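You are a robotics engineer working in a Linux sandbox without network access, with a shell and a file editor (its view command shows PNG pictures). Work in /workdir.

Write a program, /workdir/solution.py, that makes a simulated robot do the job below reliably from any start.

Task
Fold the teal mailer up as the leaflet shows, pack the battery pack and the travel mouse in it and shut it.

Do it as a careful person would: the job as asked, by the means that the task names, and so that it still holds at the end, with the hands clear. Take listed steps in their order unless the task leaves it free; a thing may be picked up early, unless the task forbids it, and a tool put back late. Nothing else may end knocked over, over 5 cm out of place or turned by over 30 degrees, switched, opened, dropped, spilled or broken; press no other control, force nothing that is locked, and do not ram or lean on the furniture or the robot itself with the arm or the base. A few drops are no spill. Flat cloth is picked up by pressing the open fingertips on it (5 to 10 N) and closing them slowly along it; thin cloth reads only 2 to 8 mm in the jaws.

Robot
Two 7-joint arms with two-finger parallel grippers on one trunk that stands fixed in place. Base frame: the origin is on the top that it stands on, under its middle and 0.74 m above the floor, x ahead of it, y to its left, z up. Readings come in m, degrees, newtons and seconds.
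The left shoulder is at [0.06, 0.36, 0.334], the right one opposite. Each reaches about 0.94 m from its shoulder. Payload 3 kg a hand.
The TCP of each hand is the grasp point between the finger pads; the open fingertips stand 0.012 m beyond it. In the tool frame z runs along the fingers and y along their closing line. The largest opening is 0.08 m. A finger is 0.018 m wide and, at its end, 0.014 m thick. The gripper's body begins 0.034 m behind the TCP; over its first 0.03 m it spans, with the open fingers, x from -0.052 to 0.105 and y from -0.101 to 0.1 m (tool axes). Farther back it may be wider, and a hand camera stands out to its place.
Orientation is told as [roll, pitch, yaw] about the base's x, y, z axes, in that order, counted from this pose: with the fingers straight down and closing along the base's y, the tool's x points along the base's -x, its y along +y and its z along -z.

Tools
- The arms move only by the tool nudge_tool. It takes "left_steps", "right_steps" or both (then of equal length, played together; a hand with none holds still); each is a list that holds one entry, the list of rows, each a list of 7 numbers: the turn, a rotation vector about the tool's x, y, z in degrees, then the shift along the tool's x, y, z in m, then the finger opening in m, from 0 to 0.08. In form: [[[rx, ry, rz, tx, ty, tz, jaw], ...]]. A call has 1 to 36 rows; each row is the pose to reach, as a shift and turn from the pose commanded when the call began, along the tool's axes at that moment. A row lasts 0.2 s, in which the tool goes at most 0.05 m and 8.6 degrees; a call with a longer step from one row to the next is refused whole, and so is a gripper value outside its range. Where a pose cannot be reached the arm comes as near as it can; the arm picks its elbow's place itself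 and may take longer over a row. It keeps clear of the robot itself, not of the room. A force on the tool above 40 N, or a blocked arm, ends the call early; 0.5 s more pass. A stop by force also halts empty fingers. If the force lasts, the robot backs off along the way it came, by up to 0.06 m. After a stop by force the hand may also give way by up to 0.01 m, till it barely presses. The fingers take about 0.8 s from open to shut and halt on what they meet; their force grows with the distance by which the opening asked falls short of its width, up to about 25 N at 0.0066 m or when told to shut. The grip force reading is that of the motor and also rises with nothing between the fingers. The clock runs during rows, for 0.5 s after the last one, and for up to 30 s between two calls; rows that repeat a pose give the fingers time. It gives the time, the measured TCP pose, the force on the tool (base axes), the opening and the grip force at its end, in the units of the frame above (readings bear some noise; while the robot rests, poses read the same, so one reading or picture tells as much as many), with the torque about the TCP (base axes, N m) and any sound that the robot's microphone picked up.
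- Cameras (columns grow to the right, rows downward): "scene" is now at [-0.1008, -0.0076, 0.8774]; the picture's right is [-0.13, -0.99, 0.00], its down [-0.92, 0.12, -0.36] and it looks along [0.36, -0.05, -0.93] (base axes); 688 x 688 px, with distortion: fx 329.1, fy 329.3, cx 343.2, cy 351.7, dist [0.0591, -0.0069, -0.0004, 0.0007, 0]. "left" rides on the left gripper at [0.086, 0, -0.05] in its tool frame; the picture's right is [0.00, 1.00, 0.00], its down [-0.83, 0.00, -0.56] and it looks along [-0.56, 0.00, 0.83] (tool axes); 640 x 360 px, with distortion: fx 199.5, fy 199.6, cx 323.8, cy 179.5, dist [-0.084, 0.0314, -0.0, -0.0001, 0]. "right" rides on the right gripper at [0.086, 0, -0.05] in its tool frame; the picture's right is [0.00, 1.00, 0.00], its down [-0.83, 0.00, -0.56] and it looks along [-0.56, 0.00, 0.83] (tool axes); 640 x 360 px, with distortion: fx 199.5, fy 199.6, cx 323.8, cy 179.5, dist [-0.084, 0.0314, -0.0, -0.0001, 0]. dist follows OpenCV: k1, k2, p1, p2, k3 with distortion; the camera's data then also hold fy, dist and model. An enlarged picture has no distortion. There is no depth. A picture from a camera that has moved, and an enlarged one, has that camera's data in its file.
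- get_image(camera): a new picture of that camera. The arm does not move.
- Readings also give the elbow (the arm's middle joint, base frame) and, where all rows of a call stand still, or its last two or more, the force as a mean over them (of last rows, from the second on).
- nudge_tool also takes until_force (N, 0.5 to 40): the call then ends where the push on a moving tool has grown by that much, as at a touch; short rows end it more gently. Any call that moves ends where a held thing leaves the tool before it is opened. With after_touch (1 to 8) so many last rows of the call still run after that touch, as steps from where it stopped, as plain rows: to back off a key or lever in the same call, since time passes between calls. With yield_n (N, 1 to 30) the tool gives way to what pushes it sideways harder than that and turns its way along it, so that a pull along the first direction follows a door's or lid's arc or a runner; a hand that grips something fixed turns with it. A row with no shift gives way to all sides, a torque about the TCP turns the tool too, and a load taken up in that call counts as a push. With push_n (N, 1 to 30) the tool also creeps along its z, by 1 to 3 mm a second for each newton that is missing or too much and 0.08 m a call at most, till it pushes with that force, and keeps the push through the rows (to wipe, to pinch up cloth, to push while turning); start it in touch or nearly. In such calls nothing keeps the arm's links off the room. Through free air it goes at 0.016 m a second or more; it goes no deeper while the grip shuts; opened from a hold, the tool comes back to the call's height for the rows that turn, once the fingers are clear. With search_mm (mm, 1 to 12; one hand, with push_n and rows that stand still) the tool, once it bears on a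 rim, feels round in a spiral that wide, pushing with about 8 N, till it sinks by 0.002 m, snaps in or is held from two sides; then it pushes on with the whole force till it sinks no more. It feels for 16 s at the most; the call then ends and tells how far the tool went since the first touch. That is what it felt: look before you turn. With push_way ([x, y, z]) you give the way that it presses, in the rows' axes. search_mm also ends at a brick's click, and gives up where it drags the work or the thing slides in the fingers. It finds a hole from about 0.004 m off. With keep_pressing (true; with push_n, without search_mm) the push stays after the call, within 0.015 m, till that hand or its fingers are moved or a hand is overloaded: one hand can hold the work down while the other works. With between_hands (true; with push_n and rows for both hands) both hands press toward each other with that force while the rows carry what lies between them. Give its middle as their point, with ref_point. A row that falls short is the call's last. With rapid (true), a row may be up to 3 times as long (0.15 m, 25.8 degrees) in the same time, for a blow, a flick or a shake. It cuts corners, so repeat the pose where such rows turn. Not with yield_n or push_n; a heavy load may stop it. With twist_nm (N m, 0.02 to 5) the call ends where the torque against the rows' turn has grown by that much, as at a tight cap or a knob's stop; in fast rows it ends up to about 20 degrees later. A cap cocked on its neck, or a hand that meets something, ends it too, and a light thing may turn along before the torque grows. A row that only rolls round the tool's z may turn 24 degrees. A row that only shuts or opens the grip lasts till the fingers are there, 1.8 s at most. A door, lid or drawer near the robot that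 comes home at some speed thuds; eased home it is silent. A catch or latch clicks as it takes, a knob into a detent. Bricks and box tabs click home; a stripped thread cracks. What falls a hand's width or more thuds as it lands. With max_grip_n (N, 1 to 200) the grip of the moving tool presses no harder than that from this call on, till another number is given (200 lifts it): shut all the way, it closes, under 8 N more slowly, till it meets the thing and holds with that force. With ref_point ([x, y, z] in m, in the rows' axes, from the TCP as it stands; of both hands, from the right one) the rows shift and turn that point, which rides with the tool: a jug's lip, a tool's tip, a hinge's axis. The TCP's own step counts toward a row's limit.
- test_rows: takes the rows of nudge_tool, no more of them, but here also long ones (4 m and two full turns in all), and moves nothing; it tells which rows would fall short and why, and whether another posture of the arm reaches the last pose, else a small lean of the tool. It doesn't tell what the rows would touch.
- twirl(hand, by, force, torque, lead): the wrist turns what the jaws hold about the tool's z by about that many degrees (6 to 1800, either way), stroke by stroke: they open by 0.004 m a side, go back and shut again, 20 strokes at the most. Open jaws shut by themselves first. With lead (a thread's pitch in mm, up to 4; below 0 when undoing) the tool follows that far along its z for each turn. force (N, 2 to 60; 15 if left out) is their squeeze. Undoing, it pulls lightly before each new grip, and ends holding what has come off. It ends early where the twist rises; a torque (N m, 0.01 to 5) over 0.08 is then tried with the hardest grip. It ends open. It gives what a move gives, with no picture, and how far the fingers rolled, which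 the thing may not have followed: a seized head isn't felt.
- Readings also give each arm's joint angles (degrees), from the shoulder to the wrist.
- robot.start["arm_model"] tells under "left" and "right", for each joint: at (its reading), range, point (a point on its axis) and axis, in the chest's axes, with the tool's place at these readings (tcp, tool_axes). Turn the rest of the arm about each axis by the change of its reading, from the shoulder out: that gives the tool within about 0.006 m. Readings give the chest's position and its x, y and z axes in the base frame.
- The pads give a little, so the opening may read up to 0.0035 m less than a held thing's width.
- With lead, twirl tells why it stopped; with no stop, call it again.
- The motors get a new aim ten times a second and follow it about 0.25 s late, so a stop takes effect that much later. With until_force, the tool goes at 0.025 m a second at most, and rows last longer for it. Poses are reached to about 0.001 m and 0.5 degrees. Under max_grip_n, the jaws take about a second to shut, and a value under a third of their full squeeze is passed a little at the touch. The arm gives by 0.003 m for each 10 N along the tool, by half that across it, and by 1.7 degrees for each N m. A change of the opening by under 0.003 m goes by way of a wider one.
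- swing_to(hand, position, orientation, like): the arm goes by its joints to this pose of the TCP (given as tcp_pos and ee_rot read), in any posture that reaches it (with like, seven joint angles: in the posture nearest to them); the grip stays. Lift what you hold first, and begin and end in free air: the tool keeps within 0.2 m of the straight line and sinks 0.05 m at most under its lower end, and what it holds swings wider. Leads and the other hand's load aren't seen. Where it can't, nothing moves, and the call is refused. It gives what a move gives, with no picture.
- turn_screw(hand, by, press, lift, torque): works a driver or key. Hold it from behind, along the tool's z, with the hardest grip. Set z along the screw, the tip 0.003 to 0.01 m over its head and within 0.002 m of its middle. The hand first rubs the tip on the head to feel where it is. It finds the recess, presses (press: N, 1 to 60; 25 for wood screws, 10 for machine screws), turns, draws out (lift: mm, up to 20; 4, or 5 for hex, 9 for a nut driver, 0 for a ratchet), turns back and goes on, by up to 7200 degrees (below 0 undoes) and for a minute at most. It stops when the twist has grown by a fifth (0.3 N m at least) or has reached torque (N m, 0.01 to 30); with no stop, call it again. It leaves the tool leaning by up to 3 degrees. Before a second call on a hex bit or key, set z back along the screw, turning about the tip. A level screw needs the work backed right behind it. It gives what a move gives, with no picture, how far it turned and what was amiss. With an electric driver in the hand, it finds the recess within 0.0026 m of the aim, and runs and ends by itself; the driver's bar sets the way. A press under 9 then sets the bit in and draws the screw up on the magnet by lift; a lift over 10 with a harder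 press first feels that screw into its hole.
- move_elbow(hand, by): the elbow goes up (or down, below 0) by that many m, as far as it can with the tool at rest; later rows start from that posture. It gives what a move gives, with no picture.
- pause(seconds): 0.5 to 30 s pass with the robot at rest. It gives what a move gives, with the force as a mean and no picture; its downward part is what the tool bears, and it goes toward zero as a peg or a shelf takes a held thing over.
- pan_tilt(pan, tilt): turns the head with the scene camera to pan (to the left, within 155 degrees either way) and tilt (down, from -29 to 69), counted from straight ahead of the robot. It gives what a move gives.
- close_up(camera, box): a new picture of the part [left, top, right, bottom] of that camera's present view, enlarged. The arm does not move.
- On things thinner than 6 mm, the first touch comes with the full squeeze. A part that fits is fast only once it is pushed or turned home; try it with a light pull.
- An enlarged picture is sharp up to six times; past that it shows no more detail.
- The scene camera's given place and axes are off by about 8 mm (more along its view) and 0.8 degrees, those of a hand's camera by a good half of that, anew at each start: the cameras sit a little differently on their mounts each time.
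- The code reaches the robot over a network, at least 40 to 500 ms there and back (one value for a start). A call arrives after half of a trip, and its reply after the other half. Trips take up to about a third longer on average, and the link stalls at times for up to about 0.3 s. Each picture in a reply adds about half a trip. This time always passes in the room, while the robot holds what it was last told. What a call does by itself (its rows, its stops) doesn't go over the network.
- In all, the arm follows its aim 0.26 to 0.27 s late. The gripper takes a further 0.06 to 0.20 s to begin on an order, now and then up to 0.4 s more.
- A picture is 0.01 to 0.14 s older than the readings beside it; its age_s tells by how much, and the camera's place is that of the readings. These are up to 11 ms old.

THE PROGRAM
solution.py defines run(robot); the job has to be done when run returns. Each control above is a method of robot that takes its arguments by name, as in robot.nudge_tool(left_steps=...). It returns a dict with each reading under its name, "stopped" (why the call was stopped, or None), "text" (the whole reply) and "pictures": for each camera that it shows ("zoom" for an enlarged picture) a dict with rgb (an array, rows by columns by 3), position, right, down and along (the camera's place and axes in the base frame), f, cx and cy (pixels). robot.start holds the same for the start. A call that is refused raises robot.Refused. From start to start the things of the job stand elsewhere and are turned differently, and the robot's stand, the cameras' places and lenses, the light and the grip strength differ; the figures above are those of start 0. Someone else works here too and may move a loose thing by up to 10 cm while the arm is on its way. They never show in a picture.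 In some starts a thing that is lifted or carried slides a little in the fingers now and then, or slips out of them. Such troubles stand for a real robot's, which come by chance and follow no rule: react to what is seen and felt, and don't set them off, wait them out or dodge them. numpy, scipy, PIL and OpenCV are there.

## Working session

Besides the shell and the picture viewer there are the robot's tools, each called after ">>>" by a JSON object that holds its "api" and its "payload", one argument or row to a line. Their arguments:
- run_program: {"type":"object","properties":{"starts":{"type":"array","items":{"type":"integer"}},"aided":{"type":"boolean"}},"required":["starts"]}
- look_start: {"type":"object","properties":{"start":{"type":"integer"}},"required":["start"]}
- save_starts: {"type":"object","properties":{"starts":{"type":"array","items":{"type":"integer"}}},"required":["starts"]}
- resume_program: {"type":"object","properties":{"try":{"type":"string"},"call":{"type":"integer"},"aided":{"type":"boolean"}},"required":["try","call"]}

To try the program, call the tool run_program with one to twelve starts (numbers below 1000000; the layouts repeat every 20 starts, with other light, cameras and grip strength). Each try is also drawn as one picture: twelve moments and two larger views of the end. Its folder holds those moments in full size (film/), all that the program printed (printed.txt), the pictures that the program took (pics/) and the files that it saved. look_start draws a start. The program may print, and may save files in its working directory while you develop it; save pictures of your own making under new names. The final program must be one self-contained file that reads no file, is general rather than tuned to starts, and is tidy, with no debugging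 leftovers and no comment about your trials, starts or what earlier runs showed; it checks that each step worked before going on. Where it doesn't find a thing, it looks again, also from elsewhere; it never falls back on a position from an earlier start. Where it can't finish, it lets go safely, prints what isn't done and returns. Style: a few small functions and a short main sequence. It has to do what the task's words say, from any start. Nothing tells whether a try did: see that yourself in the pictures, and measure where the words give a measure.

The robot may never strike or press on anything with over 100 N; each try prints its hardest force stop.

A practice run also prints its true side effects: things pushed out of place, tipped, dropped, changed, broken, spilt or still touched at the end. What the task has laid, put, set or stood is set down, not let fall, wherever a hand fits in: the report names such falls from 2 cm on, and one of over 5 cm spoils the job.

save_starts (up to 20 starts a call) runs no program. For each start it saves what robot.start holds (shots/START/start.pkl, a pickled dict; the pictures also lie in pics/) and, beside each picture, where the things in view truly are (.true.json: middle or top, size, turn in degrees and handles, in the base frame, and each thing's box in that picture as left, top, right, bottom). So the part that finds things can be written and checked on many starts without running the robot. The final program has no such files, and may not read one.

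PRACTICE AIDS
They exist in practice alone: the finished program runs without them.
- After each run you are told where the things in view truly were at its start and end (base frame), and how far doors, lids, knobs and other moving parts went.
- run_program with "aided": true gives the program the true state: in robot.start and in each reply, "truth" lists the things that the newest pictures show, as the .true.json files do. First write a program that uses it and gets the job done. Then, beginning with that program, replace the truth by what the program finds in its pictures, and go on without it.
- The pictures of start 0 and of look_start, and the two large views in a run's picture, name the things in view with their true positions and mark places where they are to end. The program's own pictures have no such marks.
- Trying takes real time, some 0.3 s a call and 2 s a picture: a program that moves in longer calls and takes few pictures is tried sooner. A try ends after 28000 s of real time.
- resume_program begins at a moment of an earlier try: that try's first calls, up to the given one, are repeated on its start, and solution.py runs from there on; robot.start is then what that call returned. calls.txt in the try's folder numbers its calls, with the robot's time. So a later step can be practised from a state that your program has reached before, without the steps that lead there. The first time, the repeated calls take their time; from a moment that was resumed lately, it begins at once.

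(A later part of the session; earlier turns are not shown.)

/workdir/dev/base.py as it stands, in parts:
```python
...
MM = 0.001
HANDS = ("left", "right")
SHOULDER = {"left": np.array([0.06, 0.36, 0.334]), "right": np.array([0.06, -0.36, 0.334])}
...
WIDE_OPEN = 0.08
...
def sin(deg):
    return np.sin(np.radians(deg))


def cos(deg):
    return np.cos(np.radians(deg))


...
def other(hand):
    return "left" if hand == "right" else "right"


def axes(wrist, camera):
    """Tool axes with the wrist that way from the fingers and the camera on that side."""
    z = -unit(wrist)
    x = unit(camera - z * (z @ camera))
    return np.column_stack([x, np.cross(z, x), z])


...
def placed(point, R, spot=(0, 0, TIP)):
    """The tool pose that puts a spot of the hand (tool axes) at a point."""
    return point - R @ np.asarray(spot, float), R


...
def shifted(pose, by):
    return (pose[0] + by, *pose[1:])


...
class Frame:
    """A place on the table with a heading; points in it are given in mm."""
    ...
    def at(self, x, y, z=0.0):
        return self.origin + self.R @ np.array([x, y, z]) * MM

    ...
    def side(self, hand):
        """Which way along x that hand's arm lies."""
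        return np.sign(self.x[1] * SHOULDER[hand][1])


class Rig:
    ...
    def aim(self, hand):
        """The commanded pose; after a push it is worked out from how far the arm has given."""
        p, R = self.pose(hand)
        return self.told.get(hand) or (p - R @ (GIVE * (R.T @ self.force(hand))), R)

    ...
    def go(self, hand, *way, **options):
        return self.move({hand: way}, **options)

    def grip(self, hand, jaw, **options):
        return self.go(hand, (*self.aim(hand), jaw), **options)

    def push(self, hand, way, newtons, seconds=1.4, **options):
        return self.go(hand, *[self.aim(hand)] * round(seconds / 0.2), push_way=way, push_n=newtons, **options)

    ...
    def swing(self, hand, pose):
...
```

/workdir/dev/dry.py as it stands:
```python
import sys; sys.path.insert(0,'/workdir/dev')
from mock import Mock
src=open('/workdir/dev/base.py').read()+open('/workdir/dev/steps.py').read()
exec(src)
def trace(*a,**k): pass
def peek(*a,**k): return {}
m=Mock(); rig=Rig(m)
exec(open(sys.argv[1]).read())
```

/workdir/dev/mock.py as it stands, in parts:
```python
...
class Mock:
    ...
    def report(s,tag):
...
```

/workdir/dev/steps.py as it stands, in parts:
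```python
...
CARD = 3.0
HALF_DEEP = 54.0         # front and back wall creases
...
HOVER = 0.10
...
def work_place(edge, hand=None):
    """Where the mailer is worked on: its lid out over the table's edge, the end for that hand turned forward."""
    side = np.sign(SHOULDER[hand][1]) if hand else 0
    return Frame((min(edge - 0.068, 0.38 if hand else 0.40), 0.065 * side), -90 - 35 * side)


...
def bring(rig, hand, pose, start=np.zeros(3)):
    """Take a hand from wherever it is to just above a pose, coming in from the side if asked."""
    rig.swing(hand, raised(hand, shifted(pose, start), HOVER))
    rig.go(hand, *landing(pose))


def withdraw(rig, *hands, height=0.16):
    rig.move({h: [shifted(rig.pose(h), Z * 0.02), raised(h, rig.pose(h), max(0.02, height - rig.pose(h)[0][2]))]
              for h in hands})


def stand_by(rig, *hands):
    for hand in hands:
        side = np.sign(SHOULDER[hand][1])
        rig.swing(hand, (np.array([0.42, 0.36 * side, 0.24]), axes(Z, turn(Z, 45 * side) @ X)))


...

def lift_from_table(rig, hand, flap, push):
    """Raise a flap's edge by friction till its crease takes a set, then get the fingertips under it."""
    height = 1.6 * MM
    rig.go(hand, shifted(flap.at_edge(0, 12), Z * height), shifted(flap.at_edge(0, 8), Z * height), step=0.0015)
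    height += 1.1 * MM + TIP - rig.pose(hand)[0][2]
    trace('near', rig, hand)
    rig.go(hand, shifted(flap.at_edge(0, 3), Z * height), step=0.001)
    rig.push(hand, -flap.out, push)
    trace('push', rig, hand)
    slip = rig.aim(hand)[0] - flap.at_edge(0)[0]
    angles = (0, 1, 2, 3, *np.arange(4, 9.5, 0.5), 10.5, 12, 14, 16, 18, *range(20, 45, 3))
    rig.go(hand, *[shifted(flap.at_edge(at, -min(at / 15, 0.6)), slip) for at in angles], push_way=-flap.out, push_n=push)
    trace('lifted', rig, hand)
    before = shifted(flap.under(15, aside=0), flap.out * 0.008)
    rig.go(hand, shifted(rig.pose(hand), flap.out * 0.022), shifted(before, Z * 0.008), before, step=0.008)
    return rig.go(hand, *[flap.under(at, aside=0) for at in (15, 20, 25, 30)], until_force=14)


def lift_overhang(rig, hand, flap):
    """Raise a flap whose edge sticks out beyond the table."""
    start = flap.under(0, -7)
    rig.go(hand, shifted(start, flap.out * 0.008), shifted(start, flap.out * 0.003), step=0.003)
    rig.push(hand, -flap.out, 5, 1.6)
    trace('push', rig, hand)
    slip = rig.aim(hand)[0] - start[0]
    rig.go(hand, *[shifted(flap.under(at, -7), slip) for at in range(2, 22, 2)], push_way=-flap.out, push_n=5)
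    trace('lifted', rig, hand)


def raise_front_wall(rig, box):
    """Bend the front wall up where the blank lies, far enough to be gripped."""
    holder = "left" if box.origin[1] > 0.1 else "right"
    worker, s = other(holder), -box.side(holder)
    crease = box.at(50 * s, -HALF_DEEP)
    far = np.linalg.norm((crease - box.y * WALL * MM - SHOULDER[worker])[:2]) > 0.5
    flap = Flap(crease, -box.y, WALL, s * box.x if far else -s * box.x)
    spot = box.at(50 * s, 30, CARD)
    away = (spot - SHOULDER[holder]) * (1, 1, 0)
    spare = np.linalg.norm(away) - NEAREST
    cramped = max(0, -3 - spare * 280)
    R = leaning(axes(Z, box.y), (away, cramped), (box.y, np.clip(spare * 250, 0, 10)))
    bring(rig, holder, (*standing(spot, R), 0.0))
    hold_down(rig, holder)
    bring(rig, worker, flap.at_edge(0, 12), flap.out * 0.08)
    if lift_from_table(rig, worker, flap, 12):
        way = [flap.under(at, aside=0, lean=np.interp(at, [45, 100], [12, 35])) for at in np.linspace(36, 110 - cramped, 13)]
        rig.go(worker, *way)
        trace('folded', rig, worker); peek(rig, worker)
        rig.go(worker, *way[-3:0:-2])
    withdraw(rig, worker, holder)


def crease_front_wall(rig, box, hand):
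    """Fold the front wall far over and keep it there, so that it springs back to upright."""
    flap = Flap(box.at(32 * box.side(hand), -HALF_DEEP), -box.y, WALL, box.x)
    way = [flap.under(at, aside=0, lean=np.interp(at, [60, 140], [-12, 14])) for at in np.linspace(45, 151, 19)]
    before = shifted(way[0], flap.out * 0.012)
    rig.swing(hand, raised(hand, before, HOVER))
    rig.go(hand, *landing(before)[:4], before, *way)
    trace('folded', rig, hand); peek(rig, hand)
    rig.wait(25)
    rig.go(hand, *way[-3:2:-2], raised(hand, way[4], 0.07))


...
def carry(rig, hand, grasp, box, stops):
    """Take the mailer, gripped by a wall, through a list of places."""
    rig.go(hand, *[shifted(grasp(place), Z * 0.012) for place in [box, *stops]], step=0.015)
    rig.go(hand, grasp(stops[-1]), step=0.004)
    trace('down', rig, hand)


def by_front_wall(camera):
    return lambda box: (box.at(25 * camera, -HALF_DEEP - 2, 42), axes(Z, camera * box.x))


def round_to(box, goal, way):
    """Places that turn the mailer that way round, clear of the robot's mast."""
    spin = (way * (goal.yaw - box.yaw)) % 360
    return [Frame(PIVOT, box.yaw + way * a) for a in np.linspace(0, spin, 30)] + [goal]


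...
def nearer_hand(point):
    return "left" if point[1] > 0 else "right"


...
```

>>> {"api": "run_program", "payload": {
  "starts": [0,9,15,16,11,3],
  "aided": true
}}

```text
start 0: the program ran to its end; ended at 63 s after 21 calls; force stops 0; side effects: none; picture: runs/066_start0/film.png
truly, at the start (base frame, m): teal mailer middle [0.306, -0.037, 0.002], turned 110.0 degrees; battery pack middle [0.272, 0.32, 0.008], turned -108.0 degrees; teal mailer inside top [0.302, -0.038, 0.003], turned 110.0 degrees; travel mouse middle [0.305, -0.38, 0.013], turned 96.0 degrees; teal mailer right front ear middle [0.346, 0.095, 0.002], turned to -0.0 degrees (shut 90.0, open 0.0); teal mailer front wall middle [0.384, -0.009, 0.002], turned to 0.0 degrees (shut 90.0, open 0.0); teal mailer left inner wall middle [0.369, -0.212, 0.002], turned to 0.0 degrees (shut 90.0, open 0.0); teal mailer right wall top middle [0.254, 0.107, 0.002], turned to 0.0 degrees (shut 90.0, open 0.0); teal mailer right inner wall middle [0.243, 0.138, 0.002], turned to 0.0 degrees (shut 90.0, open 0.0); teal mailer right outer wall middle [0.265, 0.076, 0.002], turned to -0.0 degrees (shut 90.0, open 0.0); teal mailer left wall top middle [0.358, -0.181, 0.002], turned to 0.0 degrees (shut 90.0, open 0.0); teal mailer left front ear middle [0.421, -0.114, 0.002], turned to -0.0 degrees (shut 90.0, open 0.0); teal mailer left outer wall middle [0.347, -0.15, 0.002], turned to -0.0 degrees (shut 90.0, open 0.0)
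truly, at the end (base frame, m): teal mailer middle [0.304, -0.037, 0.002], turned 110.0 degrees; battery pack middle [0.272, 0.32, 0.008], turned -108.0 degrees; teal mailer inside top [0.3, -0.039, 0.003], turned 110.0 degrees; travel mouse middle [0.305, -0.38, 0.013], turned 96.0 degrees; teal mailer left inner wall middle [0.367, -0.212, 0.002], turned to -0.0 degrees (shut 90.0, open 0.0); teal mailer left wall top middle [0.356, -0.182, 0.002], turned to -0.0 degrees (shut 90.0, open 0.0); teal mailer left front ear middle [0.408, -0.118, 0.024], turned to -0.0 degrees (shut 90.0, open 0.0); teal mailer left outer wall middle [0.345, -0.151, 0.002], turned to 0.0 degrees (shut 90.0, open 0.0); teal mailer left back ear middle [0.264, -0.17, 0.002], turned to 0.0 degrees (shut 90.0, open 0.0); teal mailer right front ear middle [0.333, 0.091, 0.024], turned to 0.0 degrees (shut 90.0, open 0.0); red trackball ball middle [0.153, -0.482, 0.024], turned 154.0 degrees; teal mailer right inner wall middle [0.241, 0.137, 0.002], turned to -0.0 degrees (shut 90.0, open 0.0); small white dish middle [0.153, -0.482, 0.01], turned 154.0 degrees; teal mailer left lid wing middle [0.182, -0.189, 0.002], turned to -0.0 degrees (shut 90.0, open 0.0); teal mailer right wall top middle [0.252, 0.107, 0.002], turned to -0.0 degrees (shut 90.0, open 0.0); teal mailer right outer wall middle [0.263, 0.076, 0.002], turned to 0.1 degrees (shut 90.0, open 0.0)
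truly, parts that move: teal mailer right front ear turns from 90 (shut) to 0 (open) degrees: -0 at the start, -0 to -0 on the way, 0 at the end; teal mailer front wall turns from 90 (shut) to 0 (open) degrees: 0 at the start, 0 to 105.8 on the way, 54.2 at the end; teal mailer left inner wall turns from 90 (shut) to 0 (open) degrees: 0 at the start, 0 to 0 on the way, -0 at the end; teal mailer right wall top turns from 90 (shut) to 0 (open) degrees: 0 at the start, 0 to 0 on the way, -0 at the end; teal mailer right inner wall turns from 90 (shut) to 0 (open) degrees: 0 at the start, 0 to 0 on the way, -0 at the end; teal mailer right outer wall turns from 90 (shut) to 0 (open) degrees: -0 at the start, -0 to 0.1 on the way, 0.1 at the end; teal mailer left wall top turns from 90 (shut) to 0 (open) degrees: 0 at the start, 0 to 0 on the way, -0 at the end; teal mailer left front ear turns from 90 (shut) to 0 (open) degrees: -0 at the start, -0 to -0 on the way, -0 at the end
POSTURE 15 right [ 60.   2.  -1. 158. -27.  14.  65.] [ 47.   2.  11. 158. -28.  14.  66.]
near t=31 l p[0.4099, 0.0531, 0.014] d[-0.8 -0.8  0.1] F[0.4, 0.0, 0.3] g0.0003 q[  38   27    3  141   -6   12 -114]
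push t=35 l p[0.4022, 0.0509, 0.0143] d[ 1.7  0.8 -0.2] F[11.2, 5.0, -0.8] g0.0003 q[  37   26    4  142   -9   12 -111]
lifted t=42 l p[0.3919, 0.0435, 0.0518] d[1.  0.2 0.4] F[6.3, 1.6, 0.6] g0.0003 q[  16   27   26  130  -13   46 -110]
folded t=49 l p[0.341, 0.0288, 0.0526] d[1.5 0.6 1.2] F[3.0, 0.6, 2.6] g0.0003 q[  -9   34   46  137    8   40 -131]
  p01 l FW=106  @[0.304, -0.037, 0.002] 110.0 tilt0
  p02 s FW=54  @[0.304, -0.037, 0.002] 110.0 tilt0

start 9: the program ran to its end; ended at 58 s after 21 calls; force stops 0; side effects: none; picture: runs/066_start9/film.png
truly, at the start (base frame, m): teal mailer middle [0.257, -0.142, 0.002], turned 111.0 degrees; battery pack middle [0.416, 0.007, 0.008], turned -121.0 degrees; teal mailer inside top [0.253, -0.144, 0.003], turned 111.0 degrees; travel mouse middle [0.301, -0.479, 0.013], turned 95.0 degrees; teal mailer front wall middle [0.335, -0.113, 0.002], turned to 0.0 degrees (shut 90.0, open 0.0); teal mailer right front ear middle [0.295, -0.01, 0.002], turned to -0.0 degrees (shut 90.0, open 0.0); teal mailer left front ear middle [0.373, -0.218, 0.002], turned to -0.0 degrees (shut 90.0, open 0.0); teal mailer left inner wall middle [0.322, -0.316, 0.002], turned to 0.0 degrees (shut 90.0, open 0.0); teal mailer right outer wall middle [0.214, -0.03, 0.002], turned to -0.0 degrees (shut 90.0, open 0.0); teal mailer left wall top middle [0.311, -0.286, 0.002], turned to 0.0 degrees (shut 90.0, open 0.0); teal mailer right wall top middle [0.203, 0.001, 0.002], turned to 0.0 degrees (shut 90.0, open 0.0); teal mailer right inner wall middle [0.192, 0.031, 0.002], turned to 0.0 degrees (shut 90.0, open 0.0); teal mailer left outer wall middle [0.299, -0.255, 0.002], turned to -0.0 degrees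 (shut 90.0, open 0.0)
truly, at the end (base frame, m): teal mailer middle [0.257, -0.142, 0.002], turned 111.0 degrees; battery pack middle [0.416, 0.007, 0.008], turned -121.0 degrees; teal mailer inside top [0.253, -0.144, 0.003], turned 111.0 degrees; travel mouse middle [0.301, -0.479, 0.013], turned 95.0 degrees; teal mailer left inner wall middle [0.322, -0.316, 0.002], turned to -0.0 degrees (shut 90.0, open 0.0); teal mailer left wall top middle [0.311, -0.286, 0.002], turned to -0.0 degrees (shut 90.0, open 0.0); teal mailer left front ear middle [0.373, -0.217, 0.002], turned to -0.0 degrees (shut 90.0, open 0.0); teal mailer left outer wall middle [0.299, -0.255, 0.002], turned to 0.0 degrees (shut 90.0, open 0.0); teal mailer left back ear middle [0.219, -0.275, 0.002], turned to 0.0 degrees (shut 90.0, open 0.0); teal mailer front wall middle [0.334, -0.113, 0.002], turned to 0.0 degrees (shut 90.0, open 0.0); teal mailer left lid wing middle [0.137, -0.295, 0.002], turned to -0.0 degrees (shut 90.0, open 0.0); teal mailer back wall middle [0.178, -0.172, 0.002], turned to 0.0 degrees (shut 90.0, open 0.0); teal mailer lid middle [0.102, -0.201, 0.002], turned to -0.0 degrees (shut 90.0, open 0.0); teal mailer right front ear middle [0.294, -0.009, 0.002], turned to 0.0 degrees (shut 90.0, open 0.0)
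truly, parts that move: teal mailer front wall turns from 90 (shut) to 0 (open) degrees: 0 at the start, 0 to 0.4 on the way, 0 at the end; teal mailer right front ear turns from 90 (shut) to 0 (open) degrees: -0 at the start, -0 to -0 on the way, 0 at the end; teal mailer left front ear turns from 90 (shut) to 0 (open) degrees: -0 at the start, -0 to -0 on the way, -0 at the end; teal mailer left inner wall turns from 90 (shut) to 0 (open) degrees: 0 at the start, 0 to 0 on the way, -0 at the end; teal mailer right outer wall turns from 90 (shut) to 0 (open) degrees: -0 at the start, -0 to -0 on the way, 0 at the end; teal mailer left wall top turns from 90 (shut) to 0 (open) degrees: 0 at the start, 0 to 0 on the way, -0 at the end; teal mailer right wall top turns from 90 (shut) to 0 (open) degrees: 0 at the start, 0 to 0 on the way, -0 at the end; teal mailer right inner wall turns from 90 (shut) to 0 (open) degrees: 0 at the start, 0 to 0 on the way, -0 at the end
near t=27 l p[0.3607, -0.0498, 0.0138] d[ 0.4  0.3 -0.1] F[-0.2, -0.3, 0.1] g0.0 q[ 33  32  17 132 -28  19 -85]
push t=31 l p[0.3529, -0.0526, 0.0143] d[1.4 0.7 0.1] F[9.3, 4.5, 0.3] g0.0 q[ 34  32  16 132 -28  19 -84]
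lifted t=38 l p[0.3003, -0.0683, 0.0599] d[-0.   0.2  0.2] F[-0.3, 1.0, 0.5] g0.0 q[ 10  31  39 144 -32   2 -84]
folded t=45 l p[0.2933, -0.0759, 0.0519] d[-0.1 -0.6 -0.6] F[-0.1, 0.2, -0.6] g0.0 q[  -8   50   56  130  -16   36 -103]
  p01 l   @[0.257, -0.142, 0.002] 111.0 tilt0
TXT 49.6 None right hand out of reach, approached as far as the arm can: row 6 (row 6: the arm would meet the other arm; short by 0.019 m and 0.0 degrees)
  p02 s   @[0.257, -0.142, 0.002] 111.0 tilt0

start 15: the program ran to its end; ended at 59 s after 21 calls; force stops 0; side effects: none; picture: runs/066_start15/film.png
truly, at the start (base frame, m): teal mailer middle [0.3, 0.21, 0.002], turned 75.0 degrees; battery pack middle [0.312, 0.546, 0.008], turned 105.0 degrees; teal mailer inside top [0.296, 0.211, 0.003], turned 75.0 degrees; travel mouse middle [0.164, -0.145, 0.013], turned -160.0 degrees; teal mailer right inner wall middle [0.347, 0.39, 0.002], turned to 0.0 degrees (shut 90.0, open 0.0); teal mailer right wall top middle [0.339, 0.358, 0.002], turned to 0.0 degrees (shut 90.0, open 0.0); teal mailer right outer wall middle [0.331, 0.327, 0.002], turned to -0.0 degrees (shut 90.0, open 0.0); teal mailer right front ear middle [0.408, 0.297, 0.002], turned to -0.0 degrees (shut 90.0, open 0.0); teal mailer left front ear middle [0.351, 0.082, 0.002], turned to -0.0 degrees (shut 90.0, open 0.0); teal mailer front wall middle [0.38, 0.189, 0.002], turned to 0.0 degrees (shut 90.0, open 0.0); teal mailer right back ear middle [0.249, 0.339, 0.002], turned to 0.0 degrees (shut 90.0, open 0.0)
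truly, at the end (base frame, m): teal mailer middle [0.3, 0.21, 0.002], turned 75.0 degrees; battery pack middle [0.312, 0.546, 0.008], turned 105.0 degrees; teal mailer inside top [0.296, 0.211, 0.003], turned 75.0 degrees; travel mouse middle [0.164, -0.145, 0.013], turned -160.0 degrees; teal mailer right front ear middle [0.399, 0.299, 0.022], turned to -0.0 degrees (shut 90.0, open 0.0); teal mailer right inner wall middle [0.347, 0.389, 0.002], turned to -0.0 degrees (shut 90.0, open 0.0); teal mailer right wall top middle [0.339, 0.358, 0.002], turned to -0.0 degrees (shut 90.0, open 0.0); teal mailer right outer wall middle [0.33, 0.326, 0.002], turned to 0.0 degrees (shut 90.0, open 0.0); teal mailer front wall middle [0.371, 0.191, 0.023], turned to 47.4 degrees (shut 90.0, open 0.0); teal mailer right back ear middle [0.249, 0.338, 0.002], turned to 0.0 degrees (shut 90.0, open 0.0); teal mailer back wall middle [0.219, 0.231, 0.002], turned to 0.0 degrees (shut 90.0, open 0.0); teal mailer right lid wing middle [0.165, 0.35, 0.002], turned to -0.0 degrees (shut 90.0, open 0.0); teal mailer left front ear middle [0.342, 0.084, 0.022], turned to 0.0 degrees (shut 90.0, open 0.0); teal mailer lid middle [0.14, 0.252, 0.002], turned to -0.0 degrees (shut 90.0, open 0.0); teal mailer left outer wall middle [0.269, 0.094, 0.002], turned to 0.0 degrees (shut 90.0, open 0.0); teal mailer left back ear middle [0.192, 0.124, 0.002], turned to 0.0 degrees (shut 90.0, open 0.0)
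truly, parts that move: teal mailer right inner wall turns from 90 (shut) to 0 (open) degrees: 0 at the start, 0 to 0 on the way, -0 at the end; teal mailer right wall top turns from 90 (shut) to 0 (open) degrees: 0 at the start, 0 to 0 on the way, -0 at the end; teal mailer right outer wall turns from 90 (shut) to 0 (open) degrees: -0 at the start, -0 to -0 on the way, 0 at the end; teal mailer right front ear turns from 90 (shut) to 0 (open) degrees: -0 at the start, -0 to -0 on the way, -0 at the end; teal mailer left front ear turns from 90 (shut) to 0 (open) degrees: -0 at the start, -0 to -0 on the way, 0 at the end; teal mailer front wall turns from 90 (shut) to 0 (open) degrees: 0 at the start, 0 to 94.2 on the way, 47.4 at the end; teal mailer right back ear turns from 90 (shut) to 0 (open) degrees: 0 at the start, 0 to 0 on the way, 0 at the end; teal mailer back wall turns from 90 (shut) to 0 (open) degrees: -0 at the start, -0 to -0 on the way, 0 at the end
near t=29 r p[0.4131, 0.1299, 0.0144] d[0.5 0.6 0.5] F[0.3, 0.3, 0.9] g0.0 q[  9  55  46 108 -59  44 -75]
push t=33 r p[0.4047, 0.1311, 0.0132] d[ 1.8 -0.2  0.2] F[11.7, -1.4, 0.6] g0.0 q[  8  56  48 109 -62  45 -73]
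lifted t=40 r p[0.3919, 0.1312, 0.0508] d[ 1.1 -0.7  0.5] F[6.8, -3.7, 0.9] g0.0 q[ -8  60  57 118 -63  31 -77]
folded t=47 r p[0.3514, 0.1458, 0.0547] d[ 3.4 -0.4  1.2] F[3.3, -1.0, 1.0] g0.0 q[ -6  73  65 106 -40  57 -92]
  p01 r FW=94  @[0.3, 0.21, 0.002] 75.0 tilt0
TXT 50.3 None left hand out of reach, approached as far as the arm can: row 3 (row 3: the arm would meet the other arm; short by 0.024 m and 0.0 degrees)
  p02 s FW=47  @[0.3, 0.21, 0.002] 75.0 tilt0

start 16: the program crashed; ended at 51 s after 19 calls; force stops 2, the hardest at 43 N; side effects: none; picture: runs/066_start16/film.png
truly, at the start (base frame, m): teal mailer middle [0.213, -0.109, 0.002], turned 78.0 degrees; battery pack middle [0.313, 0.149, 0.008], turned -175.0 degrees; teal mailer inside top [0.209, -0.108, 0.003], turned 78.0 degrees; travel mouse middle [0.255, -0.48, 0.013], turned 96.0 degrees; blue test lead middle [0.04, -0.887, 0.003]; blue test plug middle [-0.058, -0.845, 0.006], turned 90.0 degrees; blue test plug middle [-0.058, -0.929, 0.006], turned 90.0 degrees; red trackball ball middle [0.094, -0.55, 0.024], turned -147.0 degrees; small white dish middle [0.094, -0.55, 0.01], turned -147.0 degrees; white test plug middle [-0.058, -0.977, 0.006], turned 90.0 degrees; white test lead middle [0.04, -1.019, 0.003]; white test plug middle [-0.058, -1.061, 0.006], turned 90.0 degrees; teal mailer right front ear middle [0.317, -0.017, 0.002], turned to -0.0 degrees (shut 90.0, open 0.0); teal mailer front wall middle [0.295, -0.126, 0.002], turned to 0.0 degrees (shut 90.0, open 0.0)
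truly, at the end (base frame, m): teal mailer middle [0.202, -0.107, 0.002], turned 79.0 degrees; battery pack middle [0.313, 0.149, 0.008], turned -175.0 degrees; teal mailer inside top [0.198, -0.106, 0.003], turned 79.0 degrees; travel mouse middle [0.255, -0.48, 0.013], turned 96.0 degrees; teal mailer right outer wall middle [0.224, 0.012, 0.002], turned to 0.0 degrees (shut 90.0, open 0.0); teal mailer front wall middle [0.284, -0.122, 0.002], turned to 0.9 degrees (shut 90.0, open 0.0); teal mailer right front ear middle [0.303, -0.013, 0.002], turned to 0.0 degrees (shut 90.0, open 0.0); teal mailer right back ear middle [0.142, 0.018, 0.002], turned to 0.1 degrees (shut 90.0, open 0.0); teal mailer right wall top middle [0.23, 0.044, 0.002], turned to -0.0 degrees (shut 90.0, open 0.0); teal mailer back wall middle [0.12, -0.091, 0.002], turned to 0.0 degrees (shut 90.0, open 0.0); teal mailer right inner wall middle [0.236, 0.076, 0.002], turned to -0.0 degrees (shut 90.0, open 0.0); teal mailer right lid wing middle [0.058, 0.024, 0.002], turned to 0.0 degrees (shut 90.0, open 0.0); teal mailer left front ear middle [0.262, -0.231, 0.002], turned to -0.0 degrees (shut 90.0, open 0.0); teal mailer lid middle [0.039, -0.076, 0.002], turned to -0.0 degrees (shut 90.0, open 0.0); teal mailer left outer wall middle [0.179, -0.225, 0.002], turned to 0.0 degrees (shut 90.0, open 0.0); teal mailer left back ear middle [0.1, -0.201, 0.002], turned to 0.0 degrees (shut 90.0, open 0.0)
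truly, parts that move: teal mailer right front ear turns from 90 (shut) to 0 (open) degrees: -0 at the start, -0 to -0 on the way, 0 at the end; teal mailer front wall turns from 90 (shut) to 0 (open) degrees: 0 at the start, 0 to 0.9 on the way, 0.9 at the end; teal mailer right inner wall turns from 90 (shut) to 0 (open) degrees: 0 at the start, 0 to 0 on the way, -0 at the end; teal mailer right wall top turns from 90 (shut) to 0 (open) degrees: 0 at the start, 0 to 0 on the way, -0 at the end; teal mailer left front ear turns from 90 (shut) to 0 (open) degrees: -0 at the start, -0 to -0 on the way, -0 at the end; teal mailer left inner wall turns from 90 (shut) to 0 (open) degrees: 0 at the start, 0 to 0 on the way, 0 at the end; teal mailer left wall top turns from 90 (shut) to 0 (open) degrees: 0 at the start, 0 to 0 on the way, 0 at the end; teal mailer left outer wall turns from 90 (shut) to 0 (open) degrees: -0 at the start, -0 to -0 on the way, 0 at the end
near t=29 l p[0.3503, -0.0873, 0.0141] d[ 0.4 -0.3  0.2] F[-0.5, -0.1, -0.9] g0.0 q[  19   40   33  125  -48   29 -102]
STOP 32.3 stopped in row 4 (right hand): the force on the tool passed its limit at 40 N (the readings are from after the stop); the commanded pose is now the me
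push t=32 l p[0.3416, -0.0845, 0.014] d[ 0.   0.1 -0. ] F[0.2, 0.8, 0.0] g0.0 q[ 16  41  37 126 -53  30 -98]
STOP 39.0 stopped in row 29 (left hand): the force on the tool passed its limit at 43 N (the readings are from after the stop) (hand on the other arm); the comm
lifted t=39 l p[0.2856, -0.0683, 0.0519] d[-0.2 -0.  -0.1] F[-1.3, 0.1, -0.3] g0.0 q[ -10   49   57  137  -46   25 -108]
folded t=47 l p[0.2755, -0.0719, 0.0511] d[-0.4 -0.7 -0.3] F[0.7, -1.7, 0.6] g0.0 q[  -3   57   59  120  -28   59 -117]
  p01 l   @[0.202, -0.107, 0.002] 79.0 tilt0
Traceback (most recent call last):
  File "solution.py", line 959, in run
    raise_front_wall(rig,box); stand_by(rig,*HANDS); peek(rig)
                               ~~~~~~~~^^^^^^^^^^^^
  File "solution.py", line 273, in stand_by
    rig.swing(hand, (np.array([0.42, 0.36 * side, 0.24]), axes(Z, turn(Z, 45 * side) @ X)))
    ~~~~~~~~~^^^^^^^^^^^^^^^^^^^^^^^^^^^^^^^^^^^^^^^^^^^^^^^^^^^^^^^^^^^^^^^^^^^^^^^^^^^^^^
  File "solution.py", line 846, in _swing
    like=self.posture(hand,*a[0][:2]); _sw(self,hand,*a,**k); elbow(self)
                                       ~~~^^^^^^^^^^^^^^^^^^
  File "solution.py", line 214, in swing
    self.now = self.robot.swing_to(hand=hand, position=p.tolist(), orientation=rpy.tolist(), like=like.tolist())
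               ~~~~~~~~~~~~~~~~~~~^^^^^^^^^^^^^^^^^^^^^^^^^^^^^^^^^^^^^^^^^^^^^^^^^^^^^^^^^^^^^^^^^^^^^^^^^^^^^^
Refused: it found no way there; nothing moved

start 11: the program ran to its end; ended at 69 s after 21 calls; force stops 0; side effects: none; picture: runs/066_start11/film.png
truly, at the start (base frame, m): teal mailer middle [0.266, -0.035, 0.002], turned 61.0 degrees; battery pack middle [0.392, 0.258, 0.008], turned -176.0 degrees; teal mailer inside top [0.262, -0.033, 0.003], turned 61.0 degrees; travel mouse middle [0.287, -0.378, 0.013], turned 95.0 degrees; teal mailer left front ear middle [0.283, -0.172, 0.002], turned to -0.0 degrees (shut 90.0, open 0.0); teal mailer front wall middle [0.338, -0.076, 0.002], turned to 0.0 degrees (shut 90.0, open 0.0); teal mailer right front ear middle [0.392, 0.022, 0.002], turned to -0.0 degrees (shut 90.0, open 0.0); teal mailer right inner wall middle [0.357, 0.127, 0.002], turned to 0.0 degrees (shut 90.0, open 0.0)
truly, at the end (base frame, m): teal mailer middle [0.265, -0.032, 0.002], turned 61.0 degrees; battery pack middle [0.392, 0.258, 0.008], turned -176.0 degrees; teal mailer inside top [0.261, -0.03, 0.003], turned 61.0 degrees; travel mouse middle [0.287, -0.378, 0.013], turned 95.0 degrees; teal mailer left front ear middle [0.273, -0.164, 0.024], turned to -0.0 degrees (shut 90.0, open 0.0); teal mailer right inner wall middle [0.355, 0.13, 0.002], turned to -0.0 degrees (shut 90.0, open 0.0); teal mailer right wall top middle [0.339, 0.102, 0.002], turned to -0.0 degrees (shut 90.0, open 0.0); teal mailer front wall middle [0.328, -0.067, 0.025], turned to 52.8 degrees (shut 90.0, open 0.0); teal mailer left inner wall middle [0.175, -0.194, 0.002], turned to -0.0 degrees (shut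 90.0, open 0.0); teal mailer left wall top middle [0.19, -0.166, 0.002], turned to -0.0 degrees (shut 90.0, open 0.0); teal mailer right outer wall middle [0.323, 0.073, 0.002], turned to 0.1 degrees (shut 90.0, open 0.0); teal mailer right back ear middle [0.247, 0.105, 0.002], turned to 0.1 degrees (shut 90.0, open 0.0); teal mailer left outer wall middle [0.206, -0.138, 0.002], turned to 0.0 degrees (shut 90.0, open 0.0); teal mailer right front ear middle [0.381, 0.03, 0.024], turned to 0.0 degrees (shut 90.0, open 0.0); red trackball ball middle [0.114, -0.493, 0.024], turned -147.0 degrees; small white dish middle [0.114, -0.493, 0.01], turned -147.0 degrees
truly, parts that move: teal mailer left front ear turns from 90 (shut) to 0 (open) degrees: -0 at the start, -0 to -0 on the way, -0 at the end; teal mailer front wall turns from 90 (shut) to 0 (open) degrees: 0 at the start, 0 to 102.1 on the way, 52.8 at the end; teal mailer right front ear turns from 90 (shut) to 0 (open) degrees: -0 at the start, -0 to -0 on the way, 0 at the end; teal mailer right inner wall turns from 90 (shut) to 0 (open) degrees: 0 at the start, 0 to 0 on the way, -0 at the end; teal mailer right wall top turns from 90 (shut) to 0 (open) degrees: 0 at the start, 0 to 0 on the way, -0 at the end; teal mailer right outer wall turns from 90 (shut) to 0 (open) degrees: -0 at the start, -0 to 0.1 on the way, 0.1 at the end; teal mailer right back ear turns from 90 (shut) to 0 (open) degrees: 0 at the start, 0 to 0.1 on the way, 0.1 at the end; teal mailer right lid wing turns from 90 (shut) to 0 (open) degrees: 0 at the start, 0 to 0 on the way, 0 at the end
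near t=33 l p[0.404, -0.054, 0.0141] d[ 0.7 -0.   0.2] F[-0.3, 0.0, 0.1] g0.0002 q[  -4   52   50  122  -66   41 -117]
TXT 37.8 None left hand out of reach, approached as far as the arm can: row 7 (row 7: the arm would meet the robot's body; short by 0.0 m and 0.0 degrees)
push t=38 l p[0.3957, -0.0478, 0.0135] d[ 1.4 -0.7 -0.3] F[9.1, -4.7, -1.0] g0.0002 q[ -19   73   67  122  -87   62 -110]
ELBOW 45 [0.3728, 0.4403, 0.3685] [ -28   79   72  123  -69   61 -124]
lifted t=45 l p[0.3876, -0.0387, 0.0509] d[ 1.1 -0.1  0.3] F[6.7, -1.1, 0.0] g0.0002 q[ -28   79   72  123  -69   61 -124]
folded t=52 l p[0.3398, -0.0191, 0.0538] d[ 2.6 -1.8  2.4] F[3.3, -1.3, 3.4] g0.0002 q[ -16   76   72  113  -52   85 -123]
  p01 l FW=102  @[0.265, -0.032, 0.002] 61.0 tilt0
  p02 s FW=53  @[0.265, -0.032, 0.002] 61.0 tilt0

start 3: the program ran to its end; ended at 56 s after 21 calls; force stops 0; side effects: none; picture: runs/066_start3/film.png
truly, at the start (base frame, m): teal mailer middle [0.29, -0.15, 0.002], turned 68.0 degrees; battery pack middle [0.174, 0.094, 0.008], turned 115.0 degrees; teal mailer inside top [0.286, -0.148, 0.003], turned 68.0 degrees; travel mouse middle [0.305, -0.48, 0.013], turned 96.0 degrees; teal mailer right front ear middle [0.407, -0.078, 0.002], turned to -0.0 degrees (shut 90.0, open 0.0); teal mailer left front ear middle [0.324, -0.284, 0.002], turned to -0.0 degrees (shut 90.0, open 0.0); teal mailer right inner wall middle [0.359, 0.022, 0.002], turned to 0.0 degrees (shut 90.0, open 0.0); teal mailer right wall top middle [0.347, -0.008, 0.002], turned to 0.0 degrees (shut 90.0, open 0.0); teal mailer left inner wall middle [0.22, -0.322, 0.002], turned to 0.0 degrees (shut 90.0, open 0.0); teal mailer right outer wall middle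 [0.335, -0.038, 0.002], turned to -0.0 degrees (shut 90.0, open 0.0); teal mailer front wall middle [0.367, -0.181, 0.002], turned to 0.0 degrees (shut 90.0, open 0.0); teal mailer left wall top middle [0.232, -0.292, 0.002], turned to 0.0 degrees (shut 90.0, open 0.0); teal mailer left outer wall middle [0.245, -0.262, 0.002], turned to -0.0 degrees (shut 90.0, open 0.0)
truly, at the end (base frame, m): teal mailer middle [0.29, -0.149, 0.002], turned 68.0 degrees; battery pack middle [0.174, 0.094, 0.008], turned 115.0 degrees; teal mailer inside top [0.286, -0.148, 0.003], turned 68.0 degrees; travel mouse middle [0.305, -0.48, 0.013], turned 96.0 degrees; teal mailer left front ear middle [0.324, -0.283, 0.002], turned to -0.0 degrees (shut 90.0, open 0.0); teal mailer front wall middle [0.367, -0.18, 0.002], turned to 0.0 degrees (shut 90.0, open 0.0); teal mailer left wall top middle [0.232, -0.291, 0.002], turned to -0.0 degrees (shut 90.0, open 0.0); teal mailer left outer wall middle [0.245, -0.261, 0.002], turned to 0.0 degrees (shut 90.0, open 0.0); teal mailer left inner wall middle [0.22, -0.321, 0.002], turned to -0.0 degrees (shut 90.0, open 0.0); teal mailer right front ear middle [0.408, -0.077, 0.002], turned to 0.0 degrees (shut 90.0, open 0.0); teal mailer left back ear middle [0.172, -0.222, 0.002], turned to 0.0 degrees (shut 90.0, open 0.0); red trackball ball middle [0.151, -0.554, 0.024], turned 175.0 degrees; teal mailer back wall middle [0.212, -0.118, 0.002], turned to 0.0 degrees (shut 90.0, open 0.0); small white dish middle [0.151, -0.554, 0.01], turned 175.0 degrees; teal mailer right outer wall middle [0.335, -0.038, 0.002], turned to 0.0 degrees (shut 90.0, open 0.0); teal mailer right inner wall middle [0.359, 0.023, 0.002], turned to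 -0.0 degrees (shut 90.0, open 0.0)
truly, parts that move: teal mailer right front ear turns from 90 (shut) to 0 (open) degrees: -0 at the start, -0 to -0 on the way, 0 at the end; teal mailer left front ear turns from 90 (shut) to 0 (open) degrees: -0 at the start, -0 to -0 on the way, -0 at the end; teal mailer right inner wall turns from 90 (shut) to 0 (open) degrees: 0 at the start, 0 to 0 on the way, -0 at the end; teal mailer right wall top turns from 90 (shut) to 0 (open) degrees: 0 at the start, 0 to 0 on the way, -0 at the end; teal mailer left inner wall turns from 90 (shut) to 0 (open) degrees: 0 at the start, 0 to 0 on the way, -0 at the end; teal mailer right outer wall turns from 90 (shut) to 0 (open) degrees: -0 at the start, -0 to -0 on the way, 0 at the end; teal mailer front wall turns from 90 (shut) to 0 (open) degrees: 0 at the start, 0 to 0 on the way, 0 at the end; teal mailer left wall top turns from 90 (shut) to 0 (open) degrees: 0 at the start, 0 to 0 on the way, -0 at the end
near t=31 l p[0.4282, -0.1511, 0.0141] d[-0.2  0.9  0.2] F[1.3, 0.8, 0.1] g0.0 q[  -3   79   68  101  -82   66 -108]
TXT 32.6 None left hand out of reach, approached as far as the arm can: row 5 (row 5: the arm would meet the other arm; short by 0.003 m and 0.0 degrees)
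TXT 33.6 None left hand out of reach, approached as far as the arm can: row 1 (row 1: the arm would meet the robot's body; short by 0.0 m and 0.0 degrees)
push t=34 l p[0.428, -0.15, 0.0135] d[ 0.  -0.  -0.1] F[0.2, -0.1, -0.3] g0.0 q[  -4   82   70  101  -85   69 -107]
TXT 34.7 None left hand out of reach, approached as far as the arm can: row 1 (row 1: the arm would meet the robot's body; short by 0.0 m and 0.0 degrees)
lifted t=35 l p[0.4262, -0.1498, 0.0136] d[0.2 0.  0.1] F[1.0, 0.1, 0.4] g0.0 q[  -5   85   72  101  -88   72 -107]
folded t=42 l p[0.3595, -0.1244, 0.0525] d[ 1.2 -0.7  1.1] F[0.5, -0.2, -0.3] g0.0 q[   0   83   73   91  -51   89 -118]
  p01 l   @[0.29, -0.149, 0.002] 68.0 tilt0
  p02 s   @[0.29, -0.149, 0.002] 68.0 tilt0
```

```bash
cd /workdir && cp dev/steps.py dev/steps_old2.py
python - <<'E'
s=open('dev/steps.py').read()
a=s.index('def raise_front_wall'); b=s.index('def crease_front_wall')
s=s[:a]+'''def drag(rig, box, by, N=14, v=0.002):
    """Slide the flat blank along by pressing the open fingers on it; it follows most of the way."""
    spot = box.at(0, 45, CARD)
    hand = other(nearer_hand(spot))
    bring(rig, hand, (*placed(spot, axes(Z, SHOULDER[hand] * Y)), WIDE_OPEN))
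    rig.push(hand, -Z, 8, 1.2)
    rig.go(hand, shifted(rig.aim(hand), by), step=v, push_way=-Z, push_n=N)
    trace('dragged', rig, hand)
    withdraw(rig, hand)
    return hand


def raise_front_wall(rig, box, hand):
    """Grip the front wall where it sticks out beyond the table, and bend it up against the table's support."""
    def grasp(at):
        return by_front_wall(box.side(hand), at)(box)

    below = (*shifted(grasp(37), -Z * 0.021), 0.036)
    rig.swing(hand, shifted(below, Z * HOVER - box.y * 0.02))
    rig.go(hand, shifted(below, Z * 0.04 - box.y * 0.036), shifted(below, -box.y * 0.036), step=0.016)
    rig.go(hand, below, grasp(37), step=0.008)
    peek(rig, hand)
    rig.grip(hand, 0.0)
    trace('grip', rig, hand); peek(rig, hand)
    rig.go(hand, *[grasp(at) for at in np.linspace(41, 118, 18)])
    trace('folded', rig, hand); peek(rig, hand)
    rig.go(hand, *[grasp(at) for at in np.linspace(112, 90, 5)])
    trace('upright', rig, hand)


'''+s[b:]
a=s.index('def by_front_wall'); b=s.index('def round_to')
s=s[:a]+'''def by_front_wall(camera, at=90):
    """A grip on the front wall, raised by that angle, with the camera towards that end."""
    def grasp(box):
        along = Z * sin(at) - box.y * cos(at)
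        return box.at(25 * camera, -HALF_DEEP - 2 * sin(at), CARD / 2) + along * 40.5 * MM, axes(along, camera * box.x)
    return grasp


'''+s[b:]
a=s.index('def lift_from_table'); b=s.index('def lift_overhang')
s=s[:a]+s[b:]
open('dev/steps.py','w').write(s)
E
cat > dev/d4.py <<'E'
for E in (.47,.42):
  for y,yaw in ((-.15,68),(-.035,61),(-.03,127),(-.1,126),(-.14,111),(-.03,92),(.01,102),(.21,75),(.05,61),(.05,127)):
    box=Frame((E-.005-.054*sin(yaw),y),yaw); h=nearer_hand(box.at(0,-200))
    stand_by(rig,*HANDS); m.log=[]; m.frames=[]; raise_front_wall(rig,box,h); m.report('fw %.2f %d'%(y,yaw))
    carry(rig,h,by_front_wall(box.side(h)),box,round_to(box,work_place(E,'right'),-1)); m.report('  carry')
E
python dev/dry.py dev/d4.py | cut -c1-130
```

```text
fw -0.15 68 t  20 n8 | r err0 q4<157 q5 8..27 q6 -15..88 q7 -77..-37 ey0.32 gap1000
  carry    t  32 n11 | r err0 q4<156 q5 9..40 q6 12..18 q7 -53..85 ey0.28 gap1000
fw -0.04 61 t  52 n19 | r err0 q4<145 q5 8..40 q6 5..83 q7 -70..-11 ey0.28 gap1000
  carry    t  63 n22 | r err0 q4<155 q5 17..47 q6 14..20 q7 -39..80 ey0.22 gap1000
fw -0.03 127 t  83 n30 | l err0 q4<134 q5 7..50 q6 18..78 q7 -65..2 ey0.26 gap1000
  carry    t  94 n33 | l err0 q4<144 q5 -18..23 q6 18..27 q7 -166..-27 ey0.22 gap155
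fw -0.10 126 t 114 n41 | l err0 q4<123 q5 8..52 q6 25..77 q7 -60..4 ey0.23 gap154
  carry    t 125 n44 | l err0 q4<143 q5 -16..25 q6 19..29 q7 -168..-24 ey0.21 gap155
fw -0.14 111 t 146 n52 | r err39 q4<158 q5 -37..4 q6 -29..102 q7 -87..-51 ey0.32 gap1000
  carry    t 157 n55 | r err0 q4<157 q5 -25..11 q6 8..24 q7 -66..103 ey0.32 gap1000
fw -0.03 92 t 178 n63 | r err0 q4<146 q5 6..21 q6 -15..100 q7 -75..-47 ey0.23 gap1000
  carry    t 188 n66 | r err0 q4<155 q5 9..45 q6 13..22 q7 -62..81 ey0.22 gap1000
fw 0.01 102 t 209 n74 | l err0 q4<143 q5 7..30 q6 -4..93 q7 -70..-27 ey0.24 gap1000
  carry    t 219 n77 | l err0 q4<139 q5 -22..14 q6 20..28 q7 -164..-46 ey0.22 gap155
fw 0.21 75 t 239 n85 | l err141 q4<166 q5 -87..2 q6 -29..98 q7 -89..-10 ey0.30 gap1000
  carry    t 252 n88 | l err282 q4<144 q5 -87..-87 q6 -20..-15 q7 -92..8 ey0.29 gap155
fw 0.05 61 t 272 n96 | r err0 q4<132 q5 7..45 q6 15..82 q7 -64..-5 ey0.24 gap1000
  carry    t 283 n99 | r err0 q4<154 q5 21..51 q6 15..26 q7 -35..78 ey0.20 gap1000
fw 0.05 127 t 303 n107 | l err0 q4<145 q5 9..45 q6 9..79 q7 -70..-4 ey0.29 gap1000
  carry    t 314 n110 | l err0 q4<144 q5 -22..19 q6 18..28 q7 -163..-25 ey0.23 gap155
fw -0.15 68 t 334 n118 | r err0 q4<163 q5 10..29 q6 -18..83 q7 -79..-36 ey0.31 gap1000
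  carry    t 346 n121 | r err0 q4<159 q5 9..41 q6 10..18 q7 -51..85 ey0.28 gap1000
fw -0.04 61 t 366 n129 | r err0 q4<150 q5 9..43 q6 5..79 q7 -73..-7 ey0.28 gap1000
  carry    t 377 n132 | r err0 q4<158 q5 18..48 q6 12..19 q7 -36..80 ey0.22 gap1000
fw -0.03 127 t 397 n140 | l err0 q4<140 q5 7..54 q6 16..74 q7 -69..6 ey0.26 gap1000
  carry    t 407 n143 | l err0 q4<144 q5 -18..23 q6 18..26 q7 -167..-25 ey0.22 gap164
fw -0.10 126 t 428 n151 | l err0 q4<129 q5 7..56 q6 23..73 q7 -64..8 ey0.23 gap172
  carry    t 439 n154 | l err0 q4<143 q5 -15..26 q6 19..26 q7 -169..-21 ey0.21 gap164
fw -0.14 111 t 459 n162 | r err93 q4<167 q5 -17..13 q6 -29..96 q7 -87..-65 ey0.29 gap1000
  carry    t 471 n165 | r err0 q4<160 q5 -13..27 q6 8..22 q7 -71..94 ey0.29 gap1000
fw -0.03 92 t 491 n173 | r err0 q4<152 q5 6..23 q6 -16..94 q7 -76..-43 ey0.22 gap1000
  carry    t 501 n176 | r err0 q4<158 q5 9..47 q6 11..21 q7 -58..81 ey0.22 gap1000
fw 0.01 102 t 522 n184 | l err0 q4<149 q5 8..33 q6 -4..87 q7 -72..-23 ey0.24 gap1000
  carry    t 531 n186 | l err0 q4<141 q5 -22..14 q6 18..26 q7 -164..-46 ey0.22 gap164
fw 0.21 75 t 551 n194 | l err66 q4<170 q5 2..143 q6 -31..92 q7 -188..-84 ey0.30 gap1000
  carry    t 564 n197 | l err0 q4<151 q5 31..63 q6 24..36 q7 -202..-100 ey0.17 gap164
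fw 0.05 61 t 584 n205 | r err0 q4<138 q5 7..48 q6 15..78 q7 -67..-0 ey0.24 gap1000
  carry    t 594 n208 | r err0 q4<157 q5 21..52 q6 13..22 q7 -35..77 ey0.20 gap1000
fw 0.05 127 t 615 n216 | l err0 q4<151 q5 10..48 q6 8..75 q7 -74..-0 ey0.29 gap1000
  carry    t 625 n219 | l err0 q4<149 q5 -22..20 q6 15..27 q7 -164..-25 ey0.23 gap164
```

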